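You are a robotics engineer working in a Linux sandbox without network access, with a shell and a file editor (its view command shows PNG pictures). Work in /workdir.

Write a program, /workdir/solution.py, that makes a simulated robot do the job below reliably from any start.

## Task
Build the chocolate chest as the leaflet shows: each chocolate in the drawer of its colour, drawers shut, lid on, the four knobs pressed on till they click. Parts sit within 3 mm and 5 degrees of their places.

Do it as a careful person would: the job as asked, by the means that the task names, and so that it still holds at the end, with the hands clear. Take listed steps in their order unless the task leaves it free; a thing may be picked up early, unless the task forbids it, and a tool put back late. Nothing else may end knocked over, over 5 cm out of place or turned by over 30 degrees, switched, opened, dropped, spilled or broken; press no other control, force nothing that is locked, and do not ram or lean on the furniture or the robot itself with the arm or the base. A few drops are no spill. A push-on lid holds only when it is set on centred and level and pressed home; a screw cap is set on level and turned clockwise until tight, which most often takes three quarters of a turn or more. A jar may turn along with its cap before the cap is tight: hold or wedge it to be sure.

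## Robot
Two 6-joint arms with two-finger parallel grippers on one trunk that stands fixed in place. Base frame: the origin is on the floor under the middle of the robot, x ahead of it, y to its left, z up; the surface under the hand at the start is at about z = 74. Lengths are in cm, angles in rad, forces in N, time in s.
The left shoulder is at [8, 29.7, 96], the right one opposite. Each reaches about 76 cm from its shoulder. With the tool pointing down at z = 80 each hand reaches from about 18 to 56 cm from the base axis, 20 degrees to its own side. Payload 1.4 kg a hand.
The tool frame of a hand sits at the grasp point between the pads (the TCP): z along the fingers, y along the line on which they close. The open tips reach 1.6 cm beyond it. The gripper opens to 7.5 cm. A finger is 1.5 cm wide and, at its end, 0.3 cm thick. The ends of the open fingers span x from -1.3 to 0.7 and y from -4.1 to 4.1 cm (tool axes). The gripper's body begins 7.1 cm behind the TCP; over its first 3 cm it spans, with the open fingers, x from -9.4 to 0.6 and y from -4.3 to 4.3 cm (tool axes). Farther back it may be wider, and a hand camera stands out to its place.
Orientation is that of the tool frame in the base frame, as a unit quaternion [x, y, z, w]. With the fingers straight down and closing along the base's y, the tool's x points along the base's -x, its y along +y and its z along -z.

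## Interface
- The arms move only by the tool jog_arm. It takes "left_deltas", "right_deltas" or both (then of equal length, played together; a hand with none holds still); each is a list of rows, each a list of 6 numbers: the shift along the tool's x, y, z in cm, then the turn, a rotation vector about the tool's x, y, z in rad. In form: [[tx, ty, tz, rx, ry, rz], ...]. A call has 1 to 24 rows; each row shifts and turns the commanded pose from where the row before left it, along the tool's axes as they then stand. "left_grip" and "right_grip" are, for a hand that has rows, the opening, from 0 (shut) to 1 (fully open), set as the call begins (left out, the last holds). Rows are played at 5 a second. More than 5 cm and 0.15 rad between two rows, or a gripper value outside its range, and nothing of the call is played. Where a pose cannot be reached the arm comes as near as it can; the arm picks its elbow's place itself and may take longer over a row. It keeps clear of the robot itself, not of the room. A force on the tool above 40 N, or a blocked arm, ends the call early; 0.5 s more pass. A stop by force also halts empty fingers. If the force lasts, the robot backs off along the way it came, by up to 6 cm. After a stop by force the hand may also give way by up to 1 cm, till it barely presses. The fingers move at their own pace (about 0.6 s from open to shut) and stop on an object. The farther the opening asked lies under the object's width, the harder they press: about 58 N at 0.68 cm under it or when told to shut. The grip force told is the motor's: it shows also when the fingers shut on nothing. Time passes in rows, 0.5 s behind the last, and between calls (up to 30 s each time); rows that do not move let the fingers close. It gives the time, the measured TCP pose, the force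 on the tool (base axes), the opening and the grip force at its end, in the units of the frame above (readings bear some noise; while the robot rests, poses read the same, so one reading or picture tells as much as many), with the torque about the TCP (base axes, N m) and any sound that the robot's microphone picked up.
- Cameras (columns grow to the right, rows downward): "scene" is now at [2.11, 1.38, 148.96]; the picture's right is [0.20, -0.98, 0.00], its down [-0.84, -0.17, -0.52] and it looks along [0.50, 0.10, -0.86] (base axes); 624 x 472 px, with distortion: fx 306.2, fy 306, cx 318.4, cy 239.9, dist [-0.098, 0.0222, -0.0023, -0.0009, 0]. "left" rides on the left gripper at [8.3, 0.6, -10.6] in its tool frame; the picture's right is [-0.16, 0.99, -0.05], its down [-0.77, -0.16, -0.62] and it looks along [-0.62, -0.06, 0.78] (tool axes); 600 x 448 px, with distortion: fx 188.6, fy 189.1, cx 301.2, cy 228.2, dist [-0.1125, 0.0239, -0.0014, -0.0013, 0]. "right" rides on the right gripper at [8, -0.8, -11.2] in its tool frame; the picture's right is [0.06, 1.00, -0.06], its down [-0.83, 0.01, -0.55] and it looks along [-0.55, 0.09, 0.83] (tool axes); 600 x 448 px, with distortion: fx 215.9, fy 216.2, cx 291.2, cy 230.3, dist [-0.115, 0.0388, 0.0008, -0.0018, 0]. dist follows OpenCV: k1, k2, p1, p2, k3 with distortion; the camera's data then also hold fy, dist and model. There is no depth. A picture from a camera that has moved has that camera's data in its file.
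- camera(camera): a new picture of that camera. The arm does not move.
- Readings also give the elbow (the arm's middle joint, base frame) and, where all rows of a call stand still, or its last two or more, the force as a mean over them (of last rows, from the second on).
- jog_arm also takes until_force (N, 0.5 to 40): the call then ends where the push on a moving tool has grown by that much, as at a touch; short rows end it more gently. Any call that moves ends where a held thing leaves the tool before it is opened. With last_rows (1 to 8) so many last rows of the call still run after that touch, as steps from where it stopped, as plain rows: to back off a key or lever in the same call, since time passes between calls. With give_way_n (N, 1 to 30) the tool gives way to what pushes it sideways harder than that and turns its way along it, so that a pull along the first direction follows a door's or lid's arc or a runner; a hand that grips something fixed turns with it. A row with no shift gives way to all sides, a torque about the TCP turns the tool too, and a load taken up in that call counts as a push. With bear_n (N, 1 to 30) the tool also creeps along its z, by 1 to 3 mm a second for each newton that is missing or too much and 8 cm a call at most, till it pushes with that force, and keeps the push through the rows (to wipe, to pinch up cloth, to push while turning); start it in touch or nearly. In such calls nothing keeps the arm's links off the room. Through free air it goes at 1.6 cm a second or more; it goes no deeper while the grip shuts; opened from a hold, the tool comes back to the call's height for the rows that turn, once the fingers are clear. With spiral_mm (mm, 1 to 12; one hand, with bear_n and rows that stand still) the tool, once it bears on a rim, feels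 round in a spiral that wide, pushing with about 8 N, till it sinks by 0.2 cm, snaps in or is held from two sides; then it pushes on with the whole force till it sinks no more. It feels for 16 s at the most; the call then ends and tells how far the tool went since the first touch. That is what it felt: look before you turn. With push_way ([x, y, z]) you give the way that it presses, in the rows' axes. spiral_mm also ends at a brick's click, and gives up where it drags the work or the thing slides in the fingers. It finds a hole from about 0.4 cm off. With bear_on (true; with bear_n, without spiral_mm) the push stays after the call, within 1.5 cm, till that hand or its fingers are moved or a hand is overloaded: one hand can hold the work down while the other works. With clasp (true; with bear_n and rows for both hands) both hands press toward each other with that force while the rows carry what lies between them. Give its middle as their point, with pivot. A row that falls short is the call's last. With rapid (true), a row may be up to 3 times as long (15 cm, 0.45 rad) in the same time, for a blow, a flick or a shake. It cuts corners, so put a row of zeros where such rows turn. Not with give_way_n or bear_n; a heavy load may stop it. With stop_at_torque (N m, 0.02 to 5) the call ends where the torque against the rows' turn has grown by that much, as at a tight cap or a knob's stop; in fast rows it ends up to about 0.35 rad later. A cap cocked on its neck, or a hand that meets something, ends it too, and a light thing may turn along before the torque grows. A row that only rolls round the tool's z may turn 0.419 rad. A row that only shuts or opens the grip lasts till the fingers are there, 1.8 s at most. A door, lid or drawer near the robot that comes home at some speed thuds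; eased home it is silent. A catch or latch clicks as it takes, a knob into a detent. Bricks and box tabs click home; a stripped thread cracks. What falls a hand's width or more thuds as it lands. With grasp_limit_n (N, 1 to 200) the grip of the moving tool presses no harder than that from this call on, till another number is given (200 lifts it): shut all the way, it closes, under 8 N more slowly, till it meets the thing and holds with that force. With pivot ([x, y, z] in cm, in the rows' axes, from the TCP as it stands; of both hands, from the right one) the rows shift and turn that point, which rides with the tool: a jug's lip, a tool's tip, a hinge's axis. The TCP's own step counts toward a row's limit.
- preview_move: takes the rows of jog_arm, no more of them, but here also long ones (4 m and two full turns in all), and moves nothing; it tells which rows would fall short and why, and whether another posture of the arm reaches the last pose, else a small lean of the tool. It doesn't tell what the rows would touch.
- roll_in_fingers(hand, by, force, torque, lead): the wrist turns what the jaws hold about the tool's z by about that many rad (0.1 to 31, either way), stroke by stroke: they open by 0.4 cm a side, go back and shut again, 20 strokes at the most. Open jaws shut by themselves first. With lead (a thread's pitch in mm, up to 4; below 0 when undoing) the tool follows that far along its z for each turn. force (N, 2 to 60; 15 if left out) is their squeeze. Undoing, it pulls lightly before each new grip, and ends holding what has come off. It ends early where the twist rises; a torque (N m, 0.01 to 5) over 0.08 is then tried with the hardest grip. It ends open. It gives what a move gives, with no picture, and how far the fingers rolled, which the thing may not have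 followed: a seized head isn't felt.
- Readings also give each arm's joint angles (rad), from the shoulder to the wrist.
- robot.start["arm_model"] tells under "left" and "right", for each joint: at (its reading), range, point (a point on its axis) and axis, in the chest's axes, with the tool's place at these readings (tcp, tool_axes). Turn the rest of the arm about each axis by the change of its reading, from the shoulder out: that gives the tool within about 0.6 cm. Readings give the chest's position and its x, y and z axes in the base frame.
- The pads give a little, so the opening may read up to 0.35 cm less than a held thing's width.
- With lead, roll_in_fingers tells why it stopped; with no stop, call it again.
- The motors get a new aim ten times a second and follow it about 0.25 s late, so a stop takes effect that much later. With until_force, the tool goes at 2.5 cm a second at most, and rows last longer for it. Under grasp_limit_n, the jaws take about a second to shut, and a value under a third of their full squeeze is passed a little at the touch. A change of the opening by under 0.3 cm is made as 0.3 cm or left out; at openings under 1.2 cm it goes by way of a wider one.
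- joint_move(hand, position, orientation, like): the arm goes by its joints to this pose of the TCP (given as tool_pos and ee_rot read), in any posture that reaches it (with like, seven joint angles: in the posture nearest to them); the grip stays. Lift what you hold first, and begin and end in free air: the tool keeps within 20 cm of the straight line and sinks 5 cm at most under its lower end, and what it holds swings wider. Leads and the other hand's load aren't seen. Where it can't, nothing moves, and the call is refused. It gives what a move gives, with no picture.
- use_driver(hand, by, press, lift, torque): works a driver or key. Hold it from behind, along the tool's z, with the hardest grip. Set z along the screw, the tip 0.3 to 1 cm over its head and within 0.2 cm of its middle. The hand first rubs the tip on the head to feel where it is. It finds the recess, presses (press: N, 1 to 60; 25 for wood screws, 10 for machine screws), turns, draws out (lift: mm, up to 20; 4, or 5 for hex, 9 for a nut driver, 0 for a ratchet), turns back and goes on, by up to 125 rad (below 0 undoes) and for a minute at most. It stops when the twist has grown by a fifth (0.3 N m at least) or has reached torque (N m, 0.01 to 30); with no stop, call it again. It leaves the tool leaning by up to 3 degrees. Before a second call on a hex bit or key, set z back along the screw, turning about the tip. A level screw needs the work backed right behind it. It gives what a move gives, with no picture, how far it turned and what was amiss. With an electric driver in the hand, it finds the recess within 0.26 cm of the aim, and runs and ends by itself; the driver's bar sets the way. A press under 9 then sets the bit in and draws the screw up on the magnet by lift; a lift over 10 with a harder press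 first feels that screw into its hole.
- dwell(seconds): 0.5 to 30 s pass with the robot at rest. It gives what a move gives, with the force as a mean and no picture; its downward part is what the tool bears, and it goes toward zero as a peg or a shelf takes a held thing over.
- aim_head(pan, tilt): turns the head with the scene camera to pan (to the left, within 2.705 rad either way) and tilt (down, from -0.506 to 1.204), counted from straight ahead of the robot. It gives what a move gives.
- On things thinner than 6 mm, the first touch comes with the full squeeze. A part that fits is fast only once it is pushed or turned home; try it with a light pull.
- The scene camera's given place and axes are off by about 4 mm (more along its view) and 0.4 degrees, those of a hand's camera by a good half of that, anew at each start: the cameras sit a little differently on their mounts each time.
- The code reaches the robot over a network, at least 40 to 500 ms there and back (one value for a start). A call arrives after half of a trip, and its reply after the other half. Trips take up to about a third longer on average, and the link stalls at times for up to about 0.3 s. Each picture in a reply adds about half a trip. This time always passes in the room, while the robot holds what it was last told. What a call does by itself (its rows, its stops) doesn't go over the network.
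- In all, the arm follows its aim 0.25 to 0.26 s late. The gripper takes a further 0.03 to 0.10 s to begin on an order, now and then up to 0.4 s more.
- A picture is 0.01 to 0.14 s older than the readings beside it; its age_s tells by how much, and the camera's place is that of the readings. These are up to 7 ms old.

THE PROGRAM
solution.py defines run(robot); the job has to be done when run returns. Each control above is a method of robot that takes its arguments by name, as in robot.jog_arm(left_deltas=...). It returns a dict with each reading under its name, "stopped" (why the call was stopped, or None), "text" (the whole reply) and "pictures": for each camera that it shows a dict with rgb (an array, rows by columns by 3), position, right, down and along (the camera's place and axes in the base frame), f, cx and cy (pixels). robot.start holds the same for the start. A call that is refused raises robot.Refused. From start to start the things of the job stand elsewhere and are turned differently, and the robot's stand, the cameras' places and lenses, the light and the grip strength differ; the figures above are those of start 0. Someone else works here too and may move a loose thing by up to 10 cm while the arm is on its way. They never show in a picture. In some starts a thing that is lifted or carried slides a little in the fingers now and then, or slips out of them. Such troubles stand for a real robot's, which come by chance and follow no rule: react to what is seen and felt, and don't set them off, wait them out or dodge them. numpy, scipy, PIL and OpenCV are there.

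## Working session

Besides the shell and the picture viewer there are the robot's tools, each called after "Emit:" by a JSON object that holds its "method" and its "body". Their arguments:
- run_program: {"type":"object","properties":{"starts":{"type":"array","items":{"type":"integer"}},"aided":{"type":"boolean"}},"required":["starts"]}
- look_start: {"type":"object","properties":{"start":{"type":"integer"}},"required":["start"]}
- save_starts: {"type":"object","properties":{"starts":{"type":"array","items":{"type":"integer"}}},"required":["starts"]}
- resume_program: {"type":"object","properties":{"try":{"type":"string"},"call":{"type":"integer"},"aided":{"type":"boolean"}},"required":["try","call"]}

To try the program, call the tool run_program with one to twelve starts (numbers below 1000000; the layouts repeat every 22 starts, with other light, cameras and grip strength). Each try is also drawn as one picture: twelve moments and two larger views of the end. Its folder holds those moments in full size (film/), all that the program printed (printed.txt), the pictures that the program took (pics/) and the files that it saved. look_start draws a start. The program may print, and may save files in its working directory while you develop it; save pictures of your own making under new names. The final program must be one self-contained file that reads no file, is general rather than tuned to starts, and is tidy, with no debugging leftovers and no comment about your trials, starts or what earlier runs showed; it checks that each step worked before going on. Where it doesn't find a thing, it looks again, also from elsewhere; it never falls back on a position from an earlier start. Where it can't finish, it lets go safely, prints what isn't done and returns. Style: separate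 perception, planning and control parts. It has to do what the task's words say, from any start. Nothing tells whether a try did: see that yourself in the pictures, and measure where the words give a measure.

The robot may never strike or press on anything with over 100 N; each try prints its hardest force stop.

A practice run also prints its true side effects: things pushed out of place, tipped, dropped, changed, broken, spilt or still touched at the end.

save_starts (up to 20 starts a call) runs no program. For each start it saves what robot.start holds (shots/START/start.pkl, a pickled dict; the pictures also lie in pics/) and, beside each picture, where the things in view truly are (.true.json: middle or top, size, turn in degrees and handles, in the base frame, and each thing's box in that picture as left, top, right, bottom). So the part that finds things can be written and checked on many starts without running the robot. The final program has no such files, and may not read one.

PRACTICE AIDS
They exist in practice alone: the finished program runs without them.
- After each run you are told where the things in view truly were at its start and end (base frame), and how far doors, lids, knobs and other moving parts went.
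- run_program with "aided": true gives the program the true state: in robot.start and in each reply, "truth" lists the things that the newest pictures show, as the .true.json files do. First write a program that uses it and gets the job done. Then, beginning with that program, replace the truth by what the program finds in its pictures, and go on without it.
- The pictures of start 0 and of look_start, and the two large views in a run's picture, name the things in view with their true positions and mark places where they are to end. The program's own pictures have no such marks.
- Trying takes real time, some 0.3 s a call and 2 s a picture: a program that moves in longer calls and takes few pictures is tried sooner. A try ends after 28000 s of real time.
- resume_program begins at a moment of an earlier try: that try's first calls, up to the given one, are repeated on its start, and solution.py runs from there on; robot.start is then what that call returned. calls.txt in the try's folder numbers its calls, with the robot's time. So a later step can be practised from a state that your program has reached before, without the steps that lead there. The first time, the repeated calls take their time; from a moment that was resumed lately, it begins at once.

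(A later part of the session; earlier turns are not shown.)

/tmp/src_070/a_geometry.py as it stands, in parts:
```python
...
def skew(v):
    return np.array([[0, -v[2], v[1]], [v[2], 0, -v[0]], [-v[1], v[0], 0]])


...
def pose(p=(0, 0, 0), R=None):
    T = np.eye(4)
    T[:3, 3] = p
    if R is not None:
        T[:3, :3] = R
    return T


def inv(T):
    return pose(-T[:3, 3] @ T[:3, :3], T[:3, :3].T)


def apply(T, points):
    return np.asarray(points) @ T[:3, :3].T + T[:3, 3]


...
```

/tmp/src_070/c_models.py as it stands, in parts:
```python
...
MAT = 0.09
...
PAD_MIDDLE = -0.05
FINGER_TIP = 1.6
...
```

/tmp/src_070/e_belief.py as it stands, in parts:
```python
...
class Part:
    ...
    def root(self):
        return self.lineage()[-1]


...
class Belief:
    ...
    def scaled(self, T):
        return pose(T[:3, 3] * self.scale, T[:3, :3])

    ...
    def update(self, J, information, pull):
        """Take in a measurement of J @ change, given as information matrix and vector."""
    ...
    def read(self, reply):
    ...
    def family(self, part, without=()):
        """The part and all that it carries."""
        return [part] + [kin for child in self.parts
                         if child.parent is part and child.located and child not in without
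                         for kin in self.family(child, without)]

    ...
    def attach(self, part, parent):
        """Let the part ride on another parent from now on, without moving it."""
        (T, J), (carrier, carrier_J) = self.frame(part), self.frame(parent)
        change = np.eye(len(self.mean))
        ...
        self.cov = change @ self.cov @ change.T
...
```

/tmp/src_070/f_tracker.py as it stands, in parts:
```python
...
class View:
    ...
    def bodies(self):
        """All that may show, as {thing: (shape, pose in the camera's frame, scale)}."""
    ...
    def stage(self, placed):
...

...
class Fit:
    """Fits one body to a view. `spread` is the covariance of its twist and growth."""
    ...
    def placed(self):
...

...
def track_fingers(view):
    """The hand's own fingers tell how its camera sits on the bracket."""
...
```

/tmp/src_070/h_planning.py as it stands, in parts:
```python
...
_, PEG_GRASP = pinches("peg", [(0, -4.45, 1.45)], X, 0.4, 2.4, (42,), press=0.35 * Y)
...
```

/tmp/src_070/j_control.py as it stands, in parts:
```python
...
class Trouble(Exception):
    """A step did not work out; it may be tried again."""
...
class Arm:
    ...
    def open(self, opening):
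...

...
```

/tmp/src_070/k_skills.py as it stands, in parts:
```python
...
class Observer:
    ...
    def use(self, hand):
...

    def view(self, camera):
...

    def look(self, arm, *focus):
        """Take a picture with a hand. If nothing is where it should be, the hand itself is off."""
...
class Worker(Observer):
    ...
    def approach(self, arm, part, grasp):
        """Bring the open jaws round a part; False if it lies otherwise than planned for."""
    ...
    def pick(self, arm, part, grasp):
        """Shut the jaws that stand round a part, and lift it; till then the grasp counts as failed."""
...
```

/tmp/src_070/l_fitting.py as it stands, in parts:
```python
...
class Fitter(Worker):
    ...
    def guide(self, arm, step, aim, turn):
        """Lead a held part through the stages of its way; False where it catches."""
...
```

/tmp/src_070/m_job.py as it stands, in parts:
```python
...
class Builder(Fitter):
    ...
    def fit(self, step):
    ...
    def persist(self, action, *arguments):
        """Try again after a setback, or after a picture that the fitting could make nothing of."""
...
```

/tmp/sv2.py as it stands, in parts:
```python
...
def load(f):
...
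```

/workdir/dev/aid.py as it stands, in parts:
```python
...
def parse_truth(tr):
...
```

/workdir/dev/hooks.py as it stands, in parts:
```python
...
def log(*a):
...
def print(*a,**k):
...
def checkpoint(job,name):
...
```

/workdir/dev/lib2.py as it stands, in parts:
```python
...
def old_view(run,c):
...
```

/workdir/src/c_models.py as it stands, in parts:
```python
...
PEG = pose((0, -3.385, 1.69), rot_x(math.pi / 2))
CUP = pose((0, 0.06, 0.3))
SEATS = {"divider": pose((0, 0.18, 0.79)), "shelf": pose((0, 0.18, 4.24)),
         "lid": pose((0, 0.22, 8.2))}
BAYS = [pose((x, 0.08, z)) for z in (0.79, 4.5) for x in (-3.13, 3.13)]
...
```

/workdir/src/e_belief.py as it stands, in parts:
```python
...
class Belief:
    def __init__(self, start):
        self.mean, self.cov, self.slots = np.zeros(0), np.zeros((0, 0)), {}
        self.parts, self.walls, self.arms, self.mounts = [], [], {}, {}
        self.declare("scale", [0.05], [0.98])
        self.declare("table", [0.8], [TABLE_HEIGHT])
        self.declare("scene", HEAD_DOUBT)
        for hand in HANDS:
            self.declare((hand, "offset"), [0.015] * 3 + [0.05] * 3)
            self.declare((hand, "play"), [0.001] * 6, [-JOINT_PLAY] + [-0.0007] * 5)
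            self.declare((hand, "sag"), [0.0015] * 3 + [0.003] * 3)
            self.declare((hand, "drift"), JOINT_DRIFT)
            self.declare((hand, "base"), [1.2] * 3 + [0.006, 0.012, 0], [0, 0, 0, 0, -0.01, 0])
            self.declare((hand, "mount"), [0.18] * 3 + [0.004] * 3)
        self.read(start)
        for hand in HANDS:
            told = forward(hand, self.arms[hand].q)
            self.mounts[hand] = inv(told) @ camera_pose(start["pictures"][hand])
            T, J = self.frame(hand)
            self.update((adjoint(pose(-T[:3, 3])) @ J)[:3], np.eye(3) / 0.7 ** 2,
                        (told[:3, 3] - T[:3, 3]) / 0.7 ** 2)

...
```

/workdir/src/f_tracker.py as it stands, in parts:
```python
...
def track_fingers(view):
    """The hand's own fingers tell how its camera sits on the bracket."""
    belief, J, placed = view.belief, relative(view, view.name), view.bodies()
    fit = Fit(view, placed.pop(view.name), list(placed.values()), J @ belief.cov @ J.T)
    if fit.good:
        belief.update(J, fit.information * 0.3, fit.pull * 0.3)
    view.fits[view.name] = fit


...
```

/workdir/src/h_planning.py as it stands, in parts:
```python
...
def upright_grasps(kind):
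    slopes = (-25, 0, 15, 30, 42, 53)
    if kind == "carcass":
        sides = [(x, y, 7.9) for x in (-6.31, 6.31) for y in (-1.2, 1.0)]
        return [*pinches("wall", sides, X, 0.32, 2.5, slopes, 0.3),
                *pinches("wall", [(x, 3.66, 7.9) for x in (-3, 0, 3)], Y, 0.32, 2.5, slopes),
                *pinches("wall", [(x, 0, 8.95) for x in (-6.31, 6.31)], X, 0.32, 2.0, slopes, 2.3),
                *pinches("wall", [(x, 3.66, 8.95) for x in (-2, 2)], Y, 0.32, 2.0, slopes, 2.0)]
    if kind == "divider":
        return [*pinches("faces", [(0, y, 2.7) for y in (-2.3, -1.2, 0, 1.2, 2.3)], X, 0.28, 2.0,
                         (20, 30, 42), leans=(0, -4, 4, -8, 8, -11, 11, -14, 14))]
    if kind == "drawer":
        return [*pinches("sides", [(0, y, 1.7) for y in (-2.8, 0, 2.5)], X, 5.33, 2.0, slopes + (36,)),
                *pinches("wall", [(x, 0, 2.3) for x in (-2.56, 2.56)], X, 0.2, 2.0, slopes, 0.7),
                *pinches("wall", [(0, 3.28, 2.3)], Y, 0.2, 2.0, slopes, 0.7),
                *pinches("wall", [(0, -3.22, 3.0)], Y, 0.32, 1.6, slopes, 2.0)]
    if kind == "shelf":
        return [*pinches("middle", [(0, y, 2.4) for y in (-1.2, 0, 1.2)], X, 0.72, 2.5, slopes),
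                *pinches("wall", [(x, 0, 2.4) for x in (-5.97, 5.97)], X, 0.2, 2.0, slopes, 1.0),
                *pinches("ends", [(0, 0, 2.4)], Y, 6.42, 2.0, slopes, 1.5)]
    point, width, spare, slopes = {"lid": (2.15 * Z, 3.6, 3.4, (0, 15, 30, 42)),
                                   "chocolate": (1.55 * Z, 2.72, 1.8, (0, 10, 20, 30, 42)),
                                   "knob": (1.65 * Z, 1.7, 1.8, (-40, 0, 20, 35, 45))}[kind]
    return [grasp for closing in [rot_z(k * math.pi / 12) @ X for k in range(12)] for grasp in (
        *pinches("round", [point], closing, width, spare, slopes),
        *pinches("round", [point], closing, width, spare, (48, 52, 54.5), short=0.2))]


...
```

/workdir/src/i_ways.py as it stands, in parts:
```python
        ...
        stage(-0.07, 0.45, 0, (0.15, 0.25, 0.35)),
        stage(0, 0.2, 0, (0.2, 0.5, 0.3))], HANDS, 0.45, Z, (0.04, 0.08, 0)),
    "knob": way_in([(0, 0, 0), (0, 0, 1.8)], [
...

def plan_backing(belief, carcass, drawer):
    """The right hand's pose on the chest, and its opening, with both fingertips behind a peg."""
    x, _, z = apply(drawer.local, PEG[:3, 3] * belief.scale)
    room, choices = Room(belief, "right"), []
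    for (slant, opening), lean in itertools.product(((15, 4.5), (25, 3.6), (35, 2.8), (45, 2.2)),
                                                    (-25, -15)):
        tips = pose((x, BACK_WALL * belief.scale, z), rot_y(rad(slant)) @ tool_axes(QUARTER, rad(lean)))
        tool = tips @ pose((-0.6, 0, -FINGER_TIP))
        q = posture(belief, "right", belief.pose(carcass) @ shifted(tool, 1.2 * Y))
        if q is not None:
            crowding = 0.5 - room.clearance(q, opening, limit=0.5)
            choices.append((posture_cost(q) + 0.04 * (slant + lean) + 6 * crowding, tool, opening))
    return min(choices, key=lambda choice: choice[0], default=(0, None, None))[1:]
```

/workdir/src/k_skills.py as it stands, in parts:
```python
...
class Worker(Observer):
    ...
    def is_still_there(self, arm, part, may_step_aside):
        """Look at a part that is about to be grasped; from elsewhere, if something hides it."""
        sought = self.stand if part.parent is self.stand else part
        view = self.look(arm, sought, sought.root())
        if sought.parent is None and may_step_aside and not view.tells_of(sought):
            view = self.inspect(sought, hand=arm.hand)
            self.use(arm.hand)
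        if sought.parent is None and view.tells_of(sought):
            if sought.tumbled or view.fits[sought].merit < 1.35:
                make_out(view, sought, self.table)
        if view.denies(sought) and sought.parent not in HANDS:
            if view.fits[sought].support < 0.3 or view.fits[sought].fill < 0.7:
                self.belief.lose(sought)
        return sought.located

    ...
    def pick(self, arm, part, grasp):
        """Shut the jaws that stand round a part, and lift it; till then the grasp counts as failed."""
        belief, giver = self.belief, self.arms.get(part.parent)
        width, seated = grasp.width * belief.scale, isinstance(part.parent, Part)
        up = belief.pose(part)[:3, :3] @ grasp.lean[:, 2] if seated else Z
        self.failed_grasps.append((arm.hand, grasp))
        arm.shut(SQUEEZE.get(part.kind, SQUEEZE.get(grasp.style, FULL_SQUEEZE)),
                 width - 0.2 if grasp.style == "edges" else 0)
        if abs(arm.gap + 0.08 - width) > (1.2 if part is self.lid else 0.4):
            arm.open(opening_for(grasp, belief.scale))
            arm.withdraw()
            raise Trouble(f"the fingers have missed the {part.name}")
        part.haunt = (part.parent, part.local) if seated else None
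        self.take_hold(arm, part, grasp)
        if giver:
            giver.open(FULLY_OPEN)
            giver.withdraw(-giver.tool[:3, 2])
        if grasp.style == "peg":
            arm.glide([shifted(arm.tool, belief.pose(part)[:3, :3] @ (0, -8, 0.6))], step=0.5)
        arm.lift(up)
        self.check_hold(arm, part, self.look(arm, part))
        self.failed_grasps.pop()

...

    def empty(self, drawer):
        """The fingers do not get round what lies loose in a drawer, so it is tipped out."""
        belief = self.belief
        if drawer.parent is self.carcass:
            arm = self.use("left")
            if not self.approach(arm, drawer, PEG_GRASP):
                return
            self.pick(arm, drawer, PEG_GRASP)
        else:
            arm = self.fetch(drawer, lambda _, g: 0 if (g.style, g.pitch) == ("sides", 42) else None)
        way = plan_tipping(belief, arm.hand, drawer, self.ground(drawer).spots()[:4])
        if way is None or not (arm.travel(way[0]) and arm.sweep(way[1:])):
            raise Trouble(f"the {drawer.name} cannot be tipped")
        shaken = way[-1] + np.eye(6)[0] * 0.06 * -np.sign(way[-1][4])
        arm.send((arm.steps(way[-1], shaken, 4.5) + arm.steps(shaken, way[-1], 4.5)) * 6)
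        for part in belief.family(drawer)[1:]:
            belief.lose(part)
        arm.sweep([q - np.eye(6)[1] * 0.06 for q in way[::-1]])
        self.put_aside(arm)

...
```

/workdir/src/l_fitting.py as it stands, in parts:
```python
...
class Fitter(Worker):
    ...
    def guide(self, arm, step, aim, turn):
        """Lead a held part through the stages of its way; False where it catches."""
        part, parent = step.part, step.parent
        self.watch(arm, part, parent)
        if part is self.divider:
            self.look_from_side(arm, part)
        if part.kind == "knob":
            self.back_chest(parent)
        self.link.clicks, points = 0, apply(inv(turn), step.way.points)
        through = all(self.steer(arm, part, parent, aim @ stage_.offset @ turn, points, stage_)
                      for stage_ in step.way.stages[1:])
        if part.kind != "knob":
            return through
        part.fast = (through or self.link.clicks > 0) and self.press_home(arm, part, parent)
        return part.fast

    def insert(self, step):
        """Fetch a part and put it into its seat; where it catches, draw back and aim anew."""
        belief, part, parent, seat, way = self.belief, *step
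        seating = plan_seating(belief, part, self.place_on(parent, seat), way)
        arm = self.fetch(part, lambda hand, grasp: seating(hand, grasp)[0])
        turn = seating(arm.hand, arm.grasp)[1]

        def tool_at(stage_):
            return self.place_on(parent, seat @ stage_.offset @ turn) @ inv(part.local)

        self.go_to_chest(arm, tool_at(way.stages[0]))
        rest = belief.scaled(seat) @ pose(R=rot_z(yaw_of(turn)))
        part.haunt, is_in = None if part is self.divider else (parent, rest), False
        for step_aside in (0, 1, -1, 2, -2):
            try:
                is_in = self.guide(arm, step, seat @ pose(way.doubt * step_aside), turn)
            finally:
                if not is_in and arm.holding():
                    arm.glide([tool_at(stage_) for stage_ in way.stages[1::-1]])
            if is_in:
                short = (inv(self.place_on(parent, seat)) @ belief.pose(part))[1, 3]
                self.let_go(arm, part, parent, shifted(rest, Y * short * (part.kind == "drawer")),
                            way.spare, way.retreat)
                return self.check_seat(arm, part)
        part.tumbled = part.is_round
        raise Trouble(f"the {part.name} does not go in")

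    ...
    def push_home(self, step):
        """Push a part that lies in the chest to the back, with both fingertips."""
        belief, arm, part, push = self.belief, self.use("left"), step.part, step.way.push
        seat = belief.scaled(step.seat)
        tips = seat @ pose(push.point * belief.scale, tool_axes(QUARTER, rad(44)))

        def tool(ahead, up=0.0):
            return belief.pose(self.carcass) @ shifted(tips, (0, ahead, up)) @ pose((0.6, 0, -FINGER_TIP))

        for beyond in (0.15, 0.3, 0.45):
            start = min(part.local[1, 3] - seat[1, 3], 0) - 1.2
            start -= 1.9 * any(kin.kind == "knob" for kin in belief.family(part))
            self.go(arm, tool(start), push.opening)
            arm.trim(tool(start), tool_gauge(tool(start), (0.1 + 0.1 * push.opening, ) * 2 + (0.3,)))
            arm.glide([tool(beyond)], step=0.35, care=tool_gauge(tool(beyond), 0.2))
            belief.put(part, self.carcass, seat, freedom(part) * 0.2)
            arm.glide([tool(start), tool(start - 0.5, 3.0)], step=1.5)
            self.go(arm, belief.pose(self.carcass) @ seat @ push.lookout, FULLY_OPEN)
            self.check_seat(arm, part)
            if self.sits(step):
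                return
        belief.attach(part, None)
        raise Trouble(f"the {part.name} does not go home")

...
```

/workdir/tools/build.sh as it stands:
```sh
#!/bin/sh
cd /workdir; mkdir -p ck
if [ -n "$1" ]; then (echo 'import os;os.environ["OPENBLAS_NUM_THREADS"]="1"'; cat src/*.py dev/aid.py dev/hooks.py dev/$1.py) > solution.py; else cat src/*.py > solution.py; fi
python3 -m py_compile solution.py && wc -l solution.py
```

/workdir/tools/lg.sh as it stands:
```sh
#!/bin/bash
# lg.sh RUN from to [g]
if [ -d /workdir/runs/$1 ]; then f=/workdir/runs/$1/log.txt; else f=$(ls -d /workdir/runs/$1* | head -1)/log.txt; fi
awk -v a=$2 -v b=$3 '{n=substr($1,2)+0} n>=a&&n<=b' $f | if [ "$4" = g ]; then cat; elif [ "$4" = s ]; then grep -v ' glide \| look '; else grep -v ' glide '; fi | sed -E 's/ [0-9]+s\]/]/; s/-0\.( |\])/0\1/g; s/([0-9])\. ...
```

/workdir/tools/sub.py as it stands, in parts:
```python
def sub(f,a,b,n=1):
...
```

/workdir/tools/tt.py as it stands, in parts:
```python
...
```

```bash
cd /workdir && sed -n 1,104p src/f_tracker.py; cat > /tmp/fg.py <<'E'
exec(open('/workdir/dev/lib2.py').read())
import re
for run in sys.argv[1:]:
    L=open('/workdir/runs/%s/log.txt'%run).read().split('\n');calls=[]
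    for n,l in enumerate(L):
        if ' PICK ' in l:
            calls+=[int(x[1:].split()[0]) for x in L[n:n+3] if ' look ' in x][:1]
    out={'left':[],'right':[]};t0=time.process_time()
    for c in calls:
        v=old_view(run,c);pl=v.bodies();own=pl.pop('own');others=[b for k,b in pl.items() if isinstance(k,Part)]
        sp=np.diag(np.array([.3,.3,.3,.002,.002,.004,0])**2)
        f=Fit(v,own,others,sp);tip=np.array([.5,0,1.6])
        A=np.c_[np.eye(3),-skew(apply(own[1],tip)),np.zeros(3)];sd=np.sqrt(np.diag(A@sp@np.linalg.inv(np.eye(7)+f.information*.3@sp)@A.T))if 0 else np.sqrt(np.diag(A@sp@np.linalg.inv(np.eye(7)+(f.information*.3)@sp)@A.T))
        out[v.cam].append((c,int(f.good),((apply(inv(own[1])@f.placed()[1],tip)-tip)*10).round(1)))
    print(run,'sd',sd*10)
    for h in out:print(' ',h,*['%d%s%s'%(c,' ' if g else '!',e) for c,g,e in out[h][::1+len(out[h])//9]])
E
python3 /tmp/fg.py 071_start1035 071_start1021 071_start1033 071_start1036 069_start417 067_start1014 | sed -E 's/  */ /g; s/\[ /[/g; s/ \]/]/g'
```

```text
# =============================================================================
# Perception 3: fitting the models to a picture
# =============================================================================

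TELLING = np.array([0.3, 0.5, 1, 1, 1, 1, 1, 1, 0.4, 0.6, 0], np.float32)
FACING_SURE = 1.0
HALF_TURN = pose(R=rot_z(math.pi))


class View:
    """One picture, taken while the robot stood as the belief has it."""

    def __init__(self, belief, name, lens, shot):
        self.belief, self.name, self.lens = belief, name, lens
        self.told, self.image = camera_pose(shot), lens.develop(shot["rgb"])
        self.hsv = to_hsv(cv2.GaussianBlur(self.image, (0, 0), 0.7))
        self.cache, self.fits, self.focus = {}, {}, ()

    def camera(self):
        return self.belief.camera(self.name, self.told)

    def colour_map(self, colour, level=0):
        """Likeness to a colour, halved in size `level` times."""
        if (colour, level) not in self.cache:
            self.cache[colour, level] = (cv2.pyrDown(self.colour_map(colour, level - 1)) if level
                                         else likeness(self.hsv, colour))
        return self.cache[colour, level]

    def bodies(self):
        """All that may show, as {thing: (shape, pose in the camera's frame, scale)}."""
        belief, back = self.belief, inv(self.camera()[0])
        placed = {part: (part.shape, back @ belief.pose(part), belief.scale)
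                  for part in belief.located()}
        placed["board", 0] = MOUNTING_BOARD[0], back, 1
        for hand in HANDS:
            for i, (shape, T, _) in enumerate(belief.robot_bodies(hand)):
                if i == 0 or hand != self.name:
                    placed[(hand, i) if i else hand] = (shape, back @ T, 1)
        return placed

    def stage(self, placed):
        return Stage(self.lens, placed, inv(self.camera()[0]) @ pose(Z * (self.belief.table + MAT)))

    def confirms(self, part):
        return part in self.fits and self.fits[part].good

    def denies(self, part):
        return part in self.fits and not self.fits[part].good and self.fits[part].shown > 0.35

    def tells_of(self, part):
        return self.confirms(part) or self.denies(part)


def may_hide(body, other_body):
    (a, near), (b, far) = ((apply(T, s.middle * k), s.radius * k) for s, T, k in (body, other_body))
    cones = sum(math.asin(r / norm(c)) if r < norm(c) else math.pi for c, r in ((a, near), (b, far)))
    return math.acos(np.clip(unit(a) @ unit(b), -1, 1)) < cones + 0.1


class Fit:
    """Fits one body to a view. `spread` is the covariance of its twist and growth."""

    def __init__(self, view, body, others, spread, search=True):
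        self.view, self.body, self.spread = view, body, spread
        self.others = [b for b in others if may_hide(body, b)]
        self.mat = inv(view.camera()[0]) @ pose(Z * (view.belief.table + MAT))
        self.change = np.zeros(7)
        self.good, self.support, self.fill, self.shown, self.surface = False, 0.0, 0.0, 0.0, None
        if not self.trace():
            return
        doubt = self.doubt() * search
        if doubt > 2.0:
            self.lock_on(doubt)
            if not self.trace():
                return
        if doubt > 1.0:
            self.snap(5)
            self.snap(4)
            if not self.trace():
                return
        self.snap(3)
        self.snap(2)
        self.judge()

    def placed(self):
        shape, T, scale = self.body
        return shape, screw(self.change[:6]) @ T, scale * (1 + self.change[6])

    def trace(self):
        shape, T, _ = self.placed()
        lens = self.view.lens
        self.zoom = lens.f / max(norm(apply(T, shape.middle)), 8.0)
        self.stage = Stage(lens, [self.placed()] + self.others, self.mat)
        self.spacing = np.clip(self.zoom * shape.radius / 20, 1.2, 5.0)
        self.outline = self.stage.outline(0, self.spacing)
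        self.traced_at = self.change.copy()
        self.motion = pixel_jacobian(lens, self.outline.points, T[:3, 3])
        self.across = np.einsum("ni,nik->nk", self.outline.normals, self.motion)
        return len(self.across) >= 8

    def doubt(self):
        return math.sqrt(np.mean(np.sum(self.across @ self.spread * self.across, axis=1)))
071_start1035 sd [0.34 0.88 2.41]
 left 124 [-0.5 -0.1 1.1] 206 [0.1 0.1 1.] 336 [0.3 -0. 3.2] 444 [0.3 0.2 2.9] 662 [0.2 0.3 3.3] 929 [1. 0.7 1.2] 968 [0.9 0.7 1.4]
 right 58 [0.2 0. -1.5] 77 [-0. -0. -1.5] 101 [-0. -0. -0.9] 382 [0.1 0. -1.4] 765 [0.6 -0. -2.1] 848 [0.4 0. -1.3]
071_start1021 sd [0.25 0.86 1.97]
 left 73 [-0. 0. -0.7] 180 [0.2 0.1 -1.2] 285 [0.4 0.3 -1.7] 408 [-0.1 0.2 -0.5] 527 [0.4 0.2 -1.5] 740 [0.2 0.2 -1.4] 926 [-0.1 0.2 -1.1]
 right 51 [-0.3 0.2 0.6] 574 [0.1 -0. -1.4] 691 [0.1 0.1 -0.6] 786 [0. 0.1 -1.2] 853 [0.3 0.1 -1.7]
071_start1033 sd [0.36 1.01 2.17]
 left 74 [-0.2 -0.1 -1.1] 184 [0.1 0.1 -0.6] 311 [0.2 0.2 -1.2] 434 [-0.1 0.3 0.] 552 [0.2 0.3 -0.9] 635 [0.3 0.2 -1.2] 705 [-0.4 -0. 0.1]
 right 48 [-0.1 0.1 -0.8] 233 [0.9 -0.1 -1.1] 410 [0.5 -0. -1.4] 481 [0.8 -0.1 -2.] 751 [0.7 -0.1 -2.]
071_start1036 sd [0.26 0.88 1.96]
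 left 50 [0.2 0. -0.1] 149 [0.2 0.1 -0.5] 341 [0.4 0.2 -1.5] 428 [0.1 0.1 -1.1] 533 [0.5 0.3 -0.3] 755 [0.5 0.2 -1.4] 1019 [0.2 0.3 -1.7]
 right 281 [0.2 0.1 -0.6] 304 [-3.9 0.8 6.4] 620 [0.4 0.1 -1.2] 698 [0.4 0.2 -0.8] 894 [0.5 0. -1.6] 968 [0.5 0. -1.5] 1039 [0.2 0.1 -0.8]
069_start417 sd [0.28 0.83 1.95]
 left 68 [0.4 0.2 -2.2] 173 [0.3 0.1 -0.9] 438 [0.5 0.1 -1.4] 530 [0.2 0.2 -1.] 647 [0.3 0.3 -1.] 738 [0.9 0.3 -2.8] 821 [0.6 0.2 -2.]
 right 44 [-0. -0.1 -0.2] 218 [0.5 -0. -0.2] 344 [-0.3 -0.2 -0.] 375 [0.5 -0.1 -1.3] 576 [0.6 -0. -1.5] 798 [0.7 -0.1 -2.2]
067_start1014 sd [0.33 0.91 1.94]
 left 49 [0.1 0.1 -0.3] 141 [0.5 0.2 -1.1] 361 [0.7 0.3 -1.3] 439 [0.8 0.3 -0.9] 549 [-0.9 -0.5 1.] 698 [0. 0.4 -0.6] 867 [0.3 0.3 -1.1]
 right 253 [0.7 -0.1 -2.1] 645 [0.3 -0. -1.2] 776 [0.8 -0. -2.1] 842 [0.6 -0. -1.8]
```

```bash
cd /workdir && tools/lg.sh 071_start1035 225 309 | cut -c1-175 | head -40; python3 tools/tt.py 071_start1035 240 316 'green drawer' | sed -E 's/  */ /g'
```

```text
[225] look l [0 0.4 -1.3 0.1 0.4 0.2] 5 | green drawer 1 0.90 0.93 1.00 [1.2 1.3 0 0 0 0.3]
[225] PICK green drawer left sides [0 -2.8 1.7] 36 0 at [49.7 15.7 0] -179 up [0 0 1]
[231] look l [1.5 0.6 -1.2 0.2 0.1 0.4] 5 | green drawer 1 0.99 0.93 1.00 [0.3 0.1 0 0 0 -0.3]
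[235] look l [0.9 0.6 -0.6 0.1 0.1 0.2] 4 | green drawer 1 0.90 0.96 1.00 [-2.4 -1.3 0 0 0 -0.1]
[239] gap 5.49 of 5.56 6.0
[241] look l [0.4 0.2 -1 0.2 0.2 0.1] 5 | green drawer 1 0.94 0.96 1.00 [-0.1 2.3 -0.1 0.1 0.1 0]
[246] look l [-0.6 1.7 0.7 -0.4 0.2 -0.5] 6 | carcass 1 0.84 0.90 0.42 [4.5 -0.4 0 0 0 0.6] | green drawer 1 0.95 0.96 1.00 [0 0.8 -0.2 0.1 0 0.1]
[247] look l [0.1 0 -0.1 0 0 0] 6 | green drawer 1 0.95 0.96 1.00 [0 0.3 -0.1 0 0 0.1] | carcass 1 0.86 0.86 0.43 [0.3 -0.2 0 0 0 -0.5]
[252] look l [0.1 0.4 0.8 -0.1 0.2 -0.3] 6 | green drawer 1 0.78 0.97 1.00 [0 0.2 -0.1 0.1 0 0] | carcass 1 0.91 0.88 0.46 [0.1 -0.2 0 0 0 -0.3]
[256] look l [0.5 0.6 0.7 -0.2 0.2 -0.2] 6 | green drawer 1 0.80 0.97 1.00 [0 0.2 -0.1 0 0 0] | carcass 1 0.94 0.83 0.46 [0.1 -0.2 0 0 0 -0.2]
[258] look l [-0.3 -0.2 -0.2 0 0 -0.1] 6 | green drawer 1 0.82 0.97 1.00 [0 0.1 0 0 0 0] | carcass 1 0.97 0.85 0.47 [0 0 0 0 0 -0.1]
[263] look l [0.2 0.4 0.1 -0.1 0.3 -0.3] 6 | green drawer 1 0.81 0.97 1.00 [0 0.1 0 0 0 0] | carcass 1 0.95 0.84 0.47 [-0.4 -0.6 0 0 0 0]
[263] STEER green drawer [-7.3 0.5] True [-1.1 1.7 0.8] [-0.7 2 1.3] F [-1 0 0]
[265] look l [-0.1 0.2 -0.4 0 0.2 -0.2] 6 | green drawer 1 0.72 0.96 0.99 [0 0 0.1 0.1 0 0] | carcass 1 0.73 0.87 0.48 [-0.3 3.3 0 0 0 -0.8]
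[267] look l [-0.2 0.1 -0.1 0 0.1 -0.1] 6 | green drawer 1 0.78 0.97 0.99 [0 0.4 0.6 1.3 0 0] | carcass 1 0.93 0.85 0.48 [-0.2 1.3 0 0 0 -0.1]
[267] STEER green drawer [-5.8 0.45] False [-0.3 -9.2 -4.5] [0 -8.9 -5] F [-2 2 1]
[269] look l [0 0 -0.2 0 0.1 -0.2] 6 | green drawer 1 0.80 0.98 0.99 [0 0.1 0 0 0 0] | carcass 1 0.83 0.83 0.46 [0.1 0.4 0 0 0 0.3]
[274] look l [0.4 0.2 0.3 -0.1 0.3 -0.1] 6 | green drawer 1 0.74 0.98 0.99 [0 0.1 0 0 0 0] | carcass 1 0.89 0.89 0.46 [0 0.3 0 0 0 0.1]
[279] look l [0 0 -0.1 0 0.1 -0.1] 6 | green drawer 1 0.76 0.98 0.98 [0 0 0 0 0 0] | carcass 1 0.92 0.85 0.47 [0 0.2 0 0 0 0]
[281] look l [-0.1 0 0 0 0 0] 6 | green drawer 1 0.76 0.98 0.99 [0 0 0 0 0 0] | carcass 1 0.93 0.87 0.46 [0 0.1 0 0 0 0]
[285] look l [0.1 0.2 0.3 -0.1 0.2 -0.1] 6 | green drawer 1 0.73 0.98 0.99 [0 0 0 0 0 0] | carcass 1 0.92 0.87 0.46 [0 0.1 0 0 0 0.1]
[285] STEER green drawer [-7.3 0.5] True [-0.9 -0.3 0.6] [-0.9 -0.3 0.1] F [0 1 0]
[287] look l [-0.1 0.1 0.1 -0.1 0.2 -0.2] 6 | green drawer 1 0.75 0.99 0.98 [0 0 0.5 1 0 0] | carcass 1 0.90 0.83 0.48 [0 0.4 0 0 0 0]
[289] look l [-0.2 -0.1 -0.2 0 0 -0.1] 6 | green drawer 1 0.76 0.97 0.97 [0 0 0 0.1 0 0] | carcass 1 0.90 0.87 0.47 [0 0.3 0 0 0 0]
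[289] STEER green drawer [-5.8 0.45] False [-0.8 -8.9 -4.4] [-0.6 -8.7 -3.7] F [-1 0 0]
[291] look l [0 0 0.1 0 0.2 -0.2] 6 | green drawer 1 0.81 0.99 0.98 [0 0 0 0 0 0] | carcass 1 0.87 0.84 0.45 [0 0.2 0 0 0 0]
[296] look l [0.6 0.2 0.2 -0.1 0.2 0] 6 | green drawer 1 0.80 0.98 0.97 [0 0.1 0 0 0 0] | carcass 1 0.93 0.83 0.46 [0 0.2 0 0 0 0]
[301] look l [-0.1 0 0 0 0 -0.1] 6 | green drawer 1 0.77 0.99 0.97 [0 0 0 0 0 0] | carcass 1 0.91 0.86 0.46 [0 0.2 0 0 0 0]
[304] look l [0 0 -0.1 0 0.1 -0.1] 6 | green drawer 1 0.76 0.98 0.97 [0 0.1 0 0 0 0] | carcass 1 0.90 0.83 0.46 [0 0.2 0 0 0 0]
[307] look l [0.1 0 -0.1 0 0.1 0] 6 | green drawer 1 0.79 0.98 0.97 [0 0 0 0 0 0] | carcass 1 0.87 0.83 0.46 [0 0.1 0 0 0 0]
[307] STEER green drawer [-7.3 0.5] True [0 -1.2 -0.1] [0.1 -1.2 -0.1] F [0 0 0]
[309] look l [0.1 0.1 0.2 -0.1 0.1 -0.1] 6 | green drawer 1 0.78 0.97 0.97 [0 0 0 0 0 0] | carcass 1 0.93 0.92 0.49 [0 0.1 0 0 0 0]
[309] STEER green drawer [-5.8 0.45] True [0.6 0.6 0.3] [0.6 0.6 -0.8] F [-1 1 1]
241 green drawer [-17.74 -6.15 4. ] [-46. 90.] [75.7, 79.1]
246 green drawer [ 2.82 -8.36 4.1 ] [ 3. 91.] [75.8, 79.3]
252 green drawer [ 3.29 -7.54 3. ] [ 3. 90.] [74.7, 78.1]
258 green drawer [ 3.35 -7.75 3. ] [ 2. 89.] [74.6, 78.1]
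263 green drawer [ 3.22 -7.46 3.1 ] [ 2. 90.] [74.8, 78.2]
265 green drawer [ 3.11 -7.23 2.6 ] [ 1. 90.] [74.3, 77.7]
269 green drawer [ 2.99 -8.93 3.6 ] [ 0. 91.] [75.2, 78.7]
274 green drawer [ 3. -7.72 3.1 ] [ 0. 91.] [74.8, 78.3]
279 green drawer [ 3.06 -7.94 3. ] [ 0. 90.] [74.7, 78.2]
287 green drawer [ 3.11 -7.23 2.5 ] [ 0. 90.] [74.2, 77.7]
291 green drawer [ 2.89 -9.42 3.2 ] [ 0. 90.] [74.9, 78.4]
296 green drawer [ 2.92 -7.93 3.1 ] [ 0. 90.] [74.8, 78.2]
309 green drawer [ 3.18 -6.25 2.9 ] [ 0. 91.] [74.6, 78.1]
311 green drawer [ 3.19 -5.04 2.7 ] [ 0. 90.] [74.3, 77.8]
313 green drawer [ 3.24 -3.27 2.5 ] [-1. 91.] [74.2, 77.7]
```

```bash
cd /workdir; tools/lg.sh 069_start417 216 229 g | cut -c1-130; tools/lg.sh 067_start1014 250 265 g | cut -c1-130;  tools/lg.sh 071_start1021 283 298 g | cut -c1-130; cat > /tmp/c4.py <<'E'
exec(open('/workdir/dev/lib2.py').read())
run='/workdir/runs/'+sys.argv[1]
for n in range(int(sys.argv[2]),int(sys.argv[3])):
    if not os.path.exists(run+'/ov/%03d.pkl'%n):continue
    d=pickle.load(open(run+'/ov/%03d.pkl'%n,'rb'));cam,gain,told,mat,gap,items=d[:6];tr={k:(T,t) for k,T,t in parse_truth(d[8])}
    D={k:(T,s) for k,T,s,*_ in items}
    for k,T,s,g,f,foc in items:
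        if foc and k[0]=='chocolate':print(n,(inv(D[cam][0])@T)[:3,3],'over mat',(inv(mat)@T)[2,3].round(2)+MAT,tr[k[1]+' chocolate'][1]['foot_top_z'],tr[k[1]+' chocolate'][1]['tilt'])
E
python3 /tmp/c4.py 069_start417 216 229
```

```text
[218] look r [0.5 -1.5 -1.2 0.3 0.3 0] 7 | blue choc 1 1.00 1.00 1.00 [0.3 -0.1 0 0 0 -0.2]
[220] look r [0.6 -1.8 -0.7 0.5 0.1 0.1] 7 | blue choc 1 1.00 1.00 1.00 [0.8 0.4 0 0 0 0.1]
[221] glide r True left [-1.2 0.6 1.3 0 -0.4 0.2] aim-q [0 16 4 -3 13 9] way [0 1 1 -1 1 1] dq [-3 -3 -2 11 -1 4] q2 -0.48
[222] gap 2.46 of 2.51 3.4
[223] glide r True left [1.5 -0.5 -0.6 0.1 0.3 0] aim-q [3 -18 -9 -1 5 9] way [0 -1 -1 1 0 1] dq [-1 4 -3 -6 0 -1] q2 -0.51
[224] look r [0.8 -0.2 -0.8 0.2 0.3 0.1] 7 | blue choc 1 0.80 1.00 0.95 [0.6 0.3 -0.6 0 0.3 0]
[229] look r [0.3 0.4 0.4 -0.1 -0.2 -0.1] 6 | carcass 1 0.96 0.85 0.76 [0.4 0 0 0 0 0] | blue choc 1 0.67 0.97 0.94 [-0.2 0 0.6 -0
[253] look r [1.1 0.2 -0.5 -0.1 0 0.2] 7 | green choc 1 1.00 1.00 1.00 [-0.2 0.2 0 0 0 0.2]
[255] look r [0.4 -0.7 -0.5 0.2 0 0.2] 5 | green choc 1 0.90 1.00 1.00 [0.3 -0.1 0 0 0 8.2]
[256] glide r True left [1.1 -0.5 0.2 -0.9 0.4 0.6] aim-q [1 20 -4 -7 8 12] way [0 1 0 -1 1 1] dq [5 -8 13 -13 -18 3] q2 -0.60
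[257] gap 2.54 of 2.55 2.4
[258] glide r True left [1.5 -0.1 1 0 0.3 -0.1] aim-q [0 -21 -7 3 3 10] way [0 -1 -1 1 0 1] dq [-3 -1 -1 -4 1 -3] q2 -0.63
[259] look r [0.9 -0.1 -0.2 0.1 0.1 0.1] 5 | green choc 1 0.74 1.00 0.99 [0.6 0.2 -0.2 -0.1 0.2 0]
[264] look r [1.3 0.3 0.6 -0.1 -0.1 0] 5 | carcass 1 0.95 0.96 0.74 [-0.1 0.1 0 0 0 0] | green choc 1 0.83 1.00 0.91 [-0.5 -0.1 1.
[265] look r [0.1 0 0 0 0 0] 6 | green choc 1 0.77 1.00 0.91 [-0.1 0 0.2 -0.1 -0.1 0] | green drawer 1 0.75 0.78 0.08 [0 0 0 0 0 -
[285] look l [0.1 0.1 0.1 0 -0.1 0.1] 6 | purple choc 1 0.89 1.00 1.00 [0.1 -0.1 0 0 0 0.4]
[287] look l [0.1 0.1 -0.1 0 0 0] 5 | purple choc 1 0.91 1.00 1.00 [0 0 0 0 0 0.3]
[288] glide l True left [-1.8 -1.6 1.3 0.2 -0.2 0.1] aim-q [6 11 10 -12 1 6] way [1 1 1 -1 0 1] dq [0 -7 6 3 4 -1] q2 -0.02
[289] glide l nudge left [-1.6 0.2 -1.1 0.2 -0.2 -0.1] aim-q [4 17 0 10 -2 0] way [1 1 0 1 0 0] dq [-4 -1 7 -4 3 -1] q2 -0.02
[290] glide l nudge left [-2.3 -0.3 -0.4 0.2 -0.3 -0.3] aim-q [2 17 0 14 -1 4] way [0 1 0 1 0 1] dq [-1 -3 8 -1 3 -6] q2 -0.02
[291] glide l nudge left [2.9 -0.1 2.1 0.2 0.9 0.1] aim-q [0 11 -4 8 -1 6] way [0 1 0 1 0 1] dq [-1 -10 5 -12 3 2] q2 -0.02
[292] gap 2.42 of 2.49 5.9
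[293] glide l True left [0.4 0.2 -0.4 0 -0.6 0] aim-q [-1 -16 -2 9 -2 0] way [0 -1 0 1 0 0] dq [0 12 -17 15 -1 0] q2 -0.02
[294] look l [0.5 0 0.1 -0.1 0.1 -0.1] 6 | purple choc 1 0.96 0.98 0.96 [0.7 -0.1 0 0.1 -0.1 0]
218 [-0.    0.1   9.64] over mat 0.0 [74.0, 76.1] 0
220 [0.6  0.04 5.55] over mat 0.0 [74.0, 76.1] 0
224 [-0.04 -0.04  1.92] over mat 2.48 [76.5, 78.7] 1
```

```bash
cd /workdir && cat tools/sub.py && cat > /tmp/ed.py <<'E'
exec(open('/workdir/tools/sub.py').read())
sub('f','''        belief.update(J, fit.information * 0.3, fit.pull * 0.3)
    view.fits[view.name] = fit
''','''        belief.update(J, fit.information * 0.3, fit.pull * 0.3)
''')
sub('e','''[0.18] * 3 + [0.004] * 3)''','''[0.18, 0.18, 0.28] + [0.004] * 3)''')
sub('k','''        view = self.look(arm, sought, sought.root())
''','''        view = self.look(arm, sought, sought.root())
        track_fingers(view)
''')
sub('h','"chocolate": (1.55 * Z, 2.72','"chocolate": (1.6 * Z, 2.72')
sub('i','stage(0, 0.2, 0, (0.2, 0.5, 0.3))]','stage(0, 0.2, 0, (0.2, 0.5, 0.42))]')
sub('i','''def plan_backing(''','''def release_lift(belief, part):
    """How much higher a deeply held chocolate is let go, so that the fingertips stay off its cup."""
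    tips = apply(inv(part.local), (0, PAD_MIDDLE, FINGER_TIP))[2] / belief.scale
    return Z * np.clip(CUP_DEPTH - tips, 0, 0.45) * (part.kind == "chocolate")


def plan_backing(''')
sub('c','''CUP = pose((0, 0.06, 0.3))
''','''CUP = pose((0, 0.06, 0.3))
CUP_DEPTH = 0.71
''')
sub('l','''        for step_aside in (0, 1, -1, 2, -2):
            try:
                is_in = self.guide(arm, step, seat @ pose(way.doubt * step_aside), turn)
''','''        for step_aside in (0, 1, -1, 2, -2):
            aim = seat @ pose(way.doubt * step_aside + release_lift(belief, part))
            try:
                is_in = self.guide(arm, step, aim, turn)
''')
sub('l','''        belief.attach(part, None)
        raise Trouble(f"the {part.name} does not go home")''','''        if part is self.divider:
            belief.attach(part, None)
        elif not has_knob:
            self.pull_out(part)
        raise Trouble(f"the {part.name} does not go home")''')
sub('l','''            start = min(part.local[1, 3] - seat[1, 3], 0) - 1.2
            start -= 1.9 * any(kin.kind == "knob" for kin in belief.family(part))
''','''            start = min(part.local[1, 3] - seat[1, 3], 0) - 1.2 - 1.9 * has_knob
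''')
sub('l','''        seat = belief.scaled(step.seat)
        tips =''','''        seat, has_knob = belief.scaled(step.seat), any(kin.fast for kin in belief.family(part))
        tips =''')
sub('k','''        if drawer.parent is self.carcass:
            arm = self.use("left")
            if not self.approach(arm, drawer, PEG_GRASP):
                return
            self.pick(arm, drawer, PEG_GRASP)
        else:''','''        if drawer.parent is self.carcass:
            arm = self.pull_out(drawer)
        else:''')
sub('k','''    def empty(self, drawer):''','''    def pull_out(self, drawer):
        """Take a drawer out of the chest by its peg; gives the arm."""
        arm = self.use("left")
        if not self.approach(arm, drawer, PEG_GRASP):
            raise Trouble(f"the {drawer.name} has been moved")
        self.pick(arm, drawer, PEG_GRASP)
        return arm

    def empty(self, drawer):''')
E
python3 /tmp/ed.py; grep -h -A4 "PICK .* peg" runs/0[4-7]*/log.txt | grep -c PICK; for f in runs/0[4-7]*/log.txt; do grep -v 'glide\| look ' $f | grep -A1 "PICK .* peg" | grep gap; done | cut -c1-60
```

```text
def sub(f,a,b,n=1):
    import glob
    f=glob.glob('/workdir/src/%s*'%f)[0] if '/' not in f else f
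    s=open(f).read();assert a in s,(f,a[:80]);open(f,'w').write(s.replace(a,b) if n==0 else s.replace(a,b,n))
def between(f,a,b,new):
    import glob
    f=glob.glob('/workdir/src/%s*'%f)[0] if '/' not in f else f
    s=open(f).read();i=s.index(a);j=s.index(b,i+1) if b else len(s);open(f,'w').write(s[:i]+new+s[j:])
6
[518 840s] gap 0.31 of 0.38 58.7
[819 1332s] gap 0.31 of 0.38 59.1
[499 782s] gap 0.0 of 0.37 45.2
[520 823s] gap 0.34 of 0.37 58.8
[376 672s] gap 0.31 of 0.37 54.8
[319 493s] gap 0.36 of 0.4 54.7
```

```bash
cd /workdir && cat > /tmp/ed.py <<'E'
exec(open('/workdir/tools/sub.py').read())
sub('k','''        if abs(arm.gap + 0.08 - width) > (1.2 if part is self.lid else 0.4):
''','''        if (abs(arm.gap + 0.08 - width) > (1.2 if part is self.lid else 0.4)
                or arm.gap < min(width - 0.28, 0.1)):
''')
E
python3 /tmp/ed.py; cat > dev/x18.py <<'E'
def experiment(job,name):
    try:
        for n,step in list(enumerate(job.steps))[int(name)+1:][:1]:
            job.persist(job.fit,step);checkpoint(job,str(n))
    except Trouble as t:print(t)
TRIES=5
E
tools/build.sh x18
```

```text
3352 solution.py
```

Emit:
{"method": "resume_program", "body": {"try": "071_start1035", "call": 757, "aided": true}}

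```text
start 1035: the program ran to its end; ended at 1503 s after 243 calls; force stops 0; side effects: none; picture: runs/073_start1035/film.png
truly, at the start (base frame, cm): chest carcass middle [51.9, 7.7, 78.0], turned -99.0 degrees; gold divider middle [56.3, 41.4, 75.8], turned 0.0 degrees; white shelf insert middle [46.3, 45.7, 75.3], turned -102.0 degrees; gold bow lid middle [41.7, -34.3, 75.0], turned -91.0 degrees; red paper drawer middle [56.3, 30.4, 75.1], turned -107.0 degrees; green paper drawer middle [40.0, 16.8, 75.1], turned 77.0 degrees; green foil chocolate middle [52.2, -10.9, 74.5], turned -101.0 degrees; blue paper drawer middle [63.1, 20.0, 75.1], turned 89.0 degrees; blue foil chocolate middle [65.4, -0.5, 74.5], turned -19.0 degrees; purple paper drawer middle [45.6, 28.5, 75.1], turned -121.0 degrees; purple foil chocolate middle [30.1, -11.8, 74.5], turned 102.0 degrees; gold drawer knob middle [36.7, -6.8, 74.3], turned 35.0 degrees; gold drawer knob middle [50.5, -4.8, 74.3], turned -171.0 degrees; gold drawer knob middle [60.7, -1.8, 74.3], turned 68.0 degrees; gold drawer knob middle [43.6, -6.6, 74.3], turned 152.0 degrees
truly, at the end (base frame, cm): chest carcass middle [41.7, -4.4, 78.0], turned -133.0 degrees; gold divider middle [41.8, -4.5, 76.0], turned -133.0 degrees; white shelf insert middle [41.9, -4.6, 79.8], turned -133.0 degrees; gold bow lid middle [41.7, -34.3, 75.0], turned -91.0 degrees; red paper drawer middle [43.8, -1.9, 75.9], turned -132.0 degrees; red foil chocolate middle [43.9, -1.9, 75.7], turned 89.0 degrees; green paper drawer middle [39.3, -6.6, 75.9], turned -135.0 degrees; green foil chocolate middle [39.7, -6.8, 75.7], turned -84.0 degrees; blue paper drawer middle [63.1, 20.0, 75.1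], turned 89.0 degrees; blue foil chocolate middle [65.4, -0.5, 74.5], turned -19.0 degrees; purple foil chocolate middle [30.1, -11.8, 74.5], turned 102.0 degrees; gold drawer knob middle [28.2, 13.4, 74.3], turned 63.0 degrees; gold drawer knob middle [46.1, -16.6, 74.3], turned -171.0 degrees; gold drawer knob middle [30.2, 23.5, 74.3], turned -176.0 degrees; leaflet middle [82.4, 6.2, 85.7], turned -91.0 degrees
Setback: the red drawer does not go home.
cpu 18 calls 1000
```

```bash
cd /workdir && r=$(ls runs | tail -1); echo $r; tools/lg.sh $r 757 2000 s | grep -v STEER | cut -c1-130 | head -40
```

```text
073_start1035
[757] RESTORED /workdir/ck/1128.5_41.16.pkl 4 0.0
[761] SURVEY missing [] wall [0.01 -1 0 59.64] off []
[761] PICK carcass right wall [-3 3.66 7.9] 42 0 at [44.3 -2.2 0] -130 up [0 0 1]
[771] gap 0.27 of 0.34 59.7
[773] SETDOWN carcass [42 -2] -132 [0 0 1]
[802] RELAX left [0 37 4 60 0 0]
[811] LOOKAT [43 0 76]
[828] PICK red drawer left peg [0 -4.45 1.45] 42 0 at [43.2 -0.6 0.8] -127 up [0 0 1]
[841] gap 0.34 of 0.42 60.4
[844] PRINT Setback: the red drawer does not go home.
[844] SETDOWN red drawer [32 36] 0 [0 0 1]
[858] SURVEY missing [] wall [0.01 -1 0 59.64] off []
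[858] PICK red drawer left sides [0 -2.8 1.7] 36 0 at [32.7 36.1 0] -1 up [0 0 1]
[867] gap 5.5 of 5.59 3.4
[908] INSERTED red drawer [0 -28.8 0.5 0.6 0.3 0.4]
[920] SHUT red drawer [-0.2 -0.1 0 0.1 0 1.1]
[920] TRUE red drawer [0.3 -0.5 -0.5] 90
[920] PICK shelf left middle [0 -1.2 2.4] 42 0 at [45.7 47.2 0] 77 up [0 0 1]
[932] gap 0.66 of 0.76 60.0
[999] INSERTED shelf [-0.3 0.7 1.3 0.3 0.3 180]
[999] TRUE shelf [0.1 0.9 -0.4] 0
[1000] CHECKPOINT 5
```

```bash
cd /workdir && tools/build.sh x3; df -h /workdir | tail -1
```

```text
3356 solution.py
/dev/vda        252G   17G   65G  21% /
```

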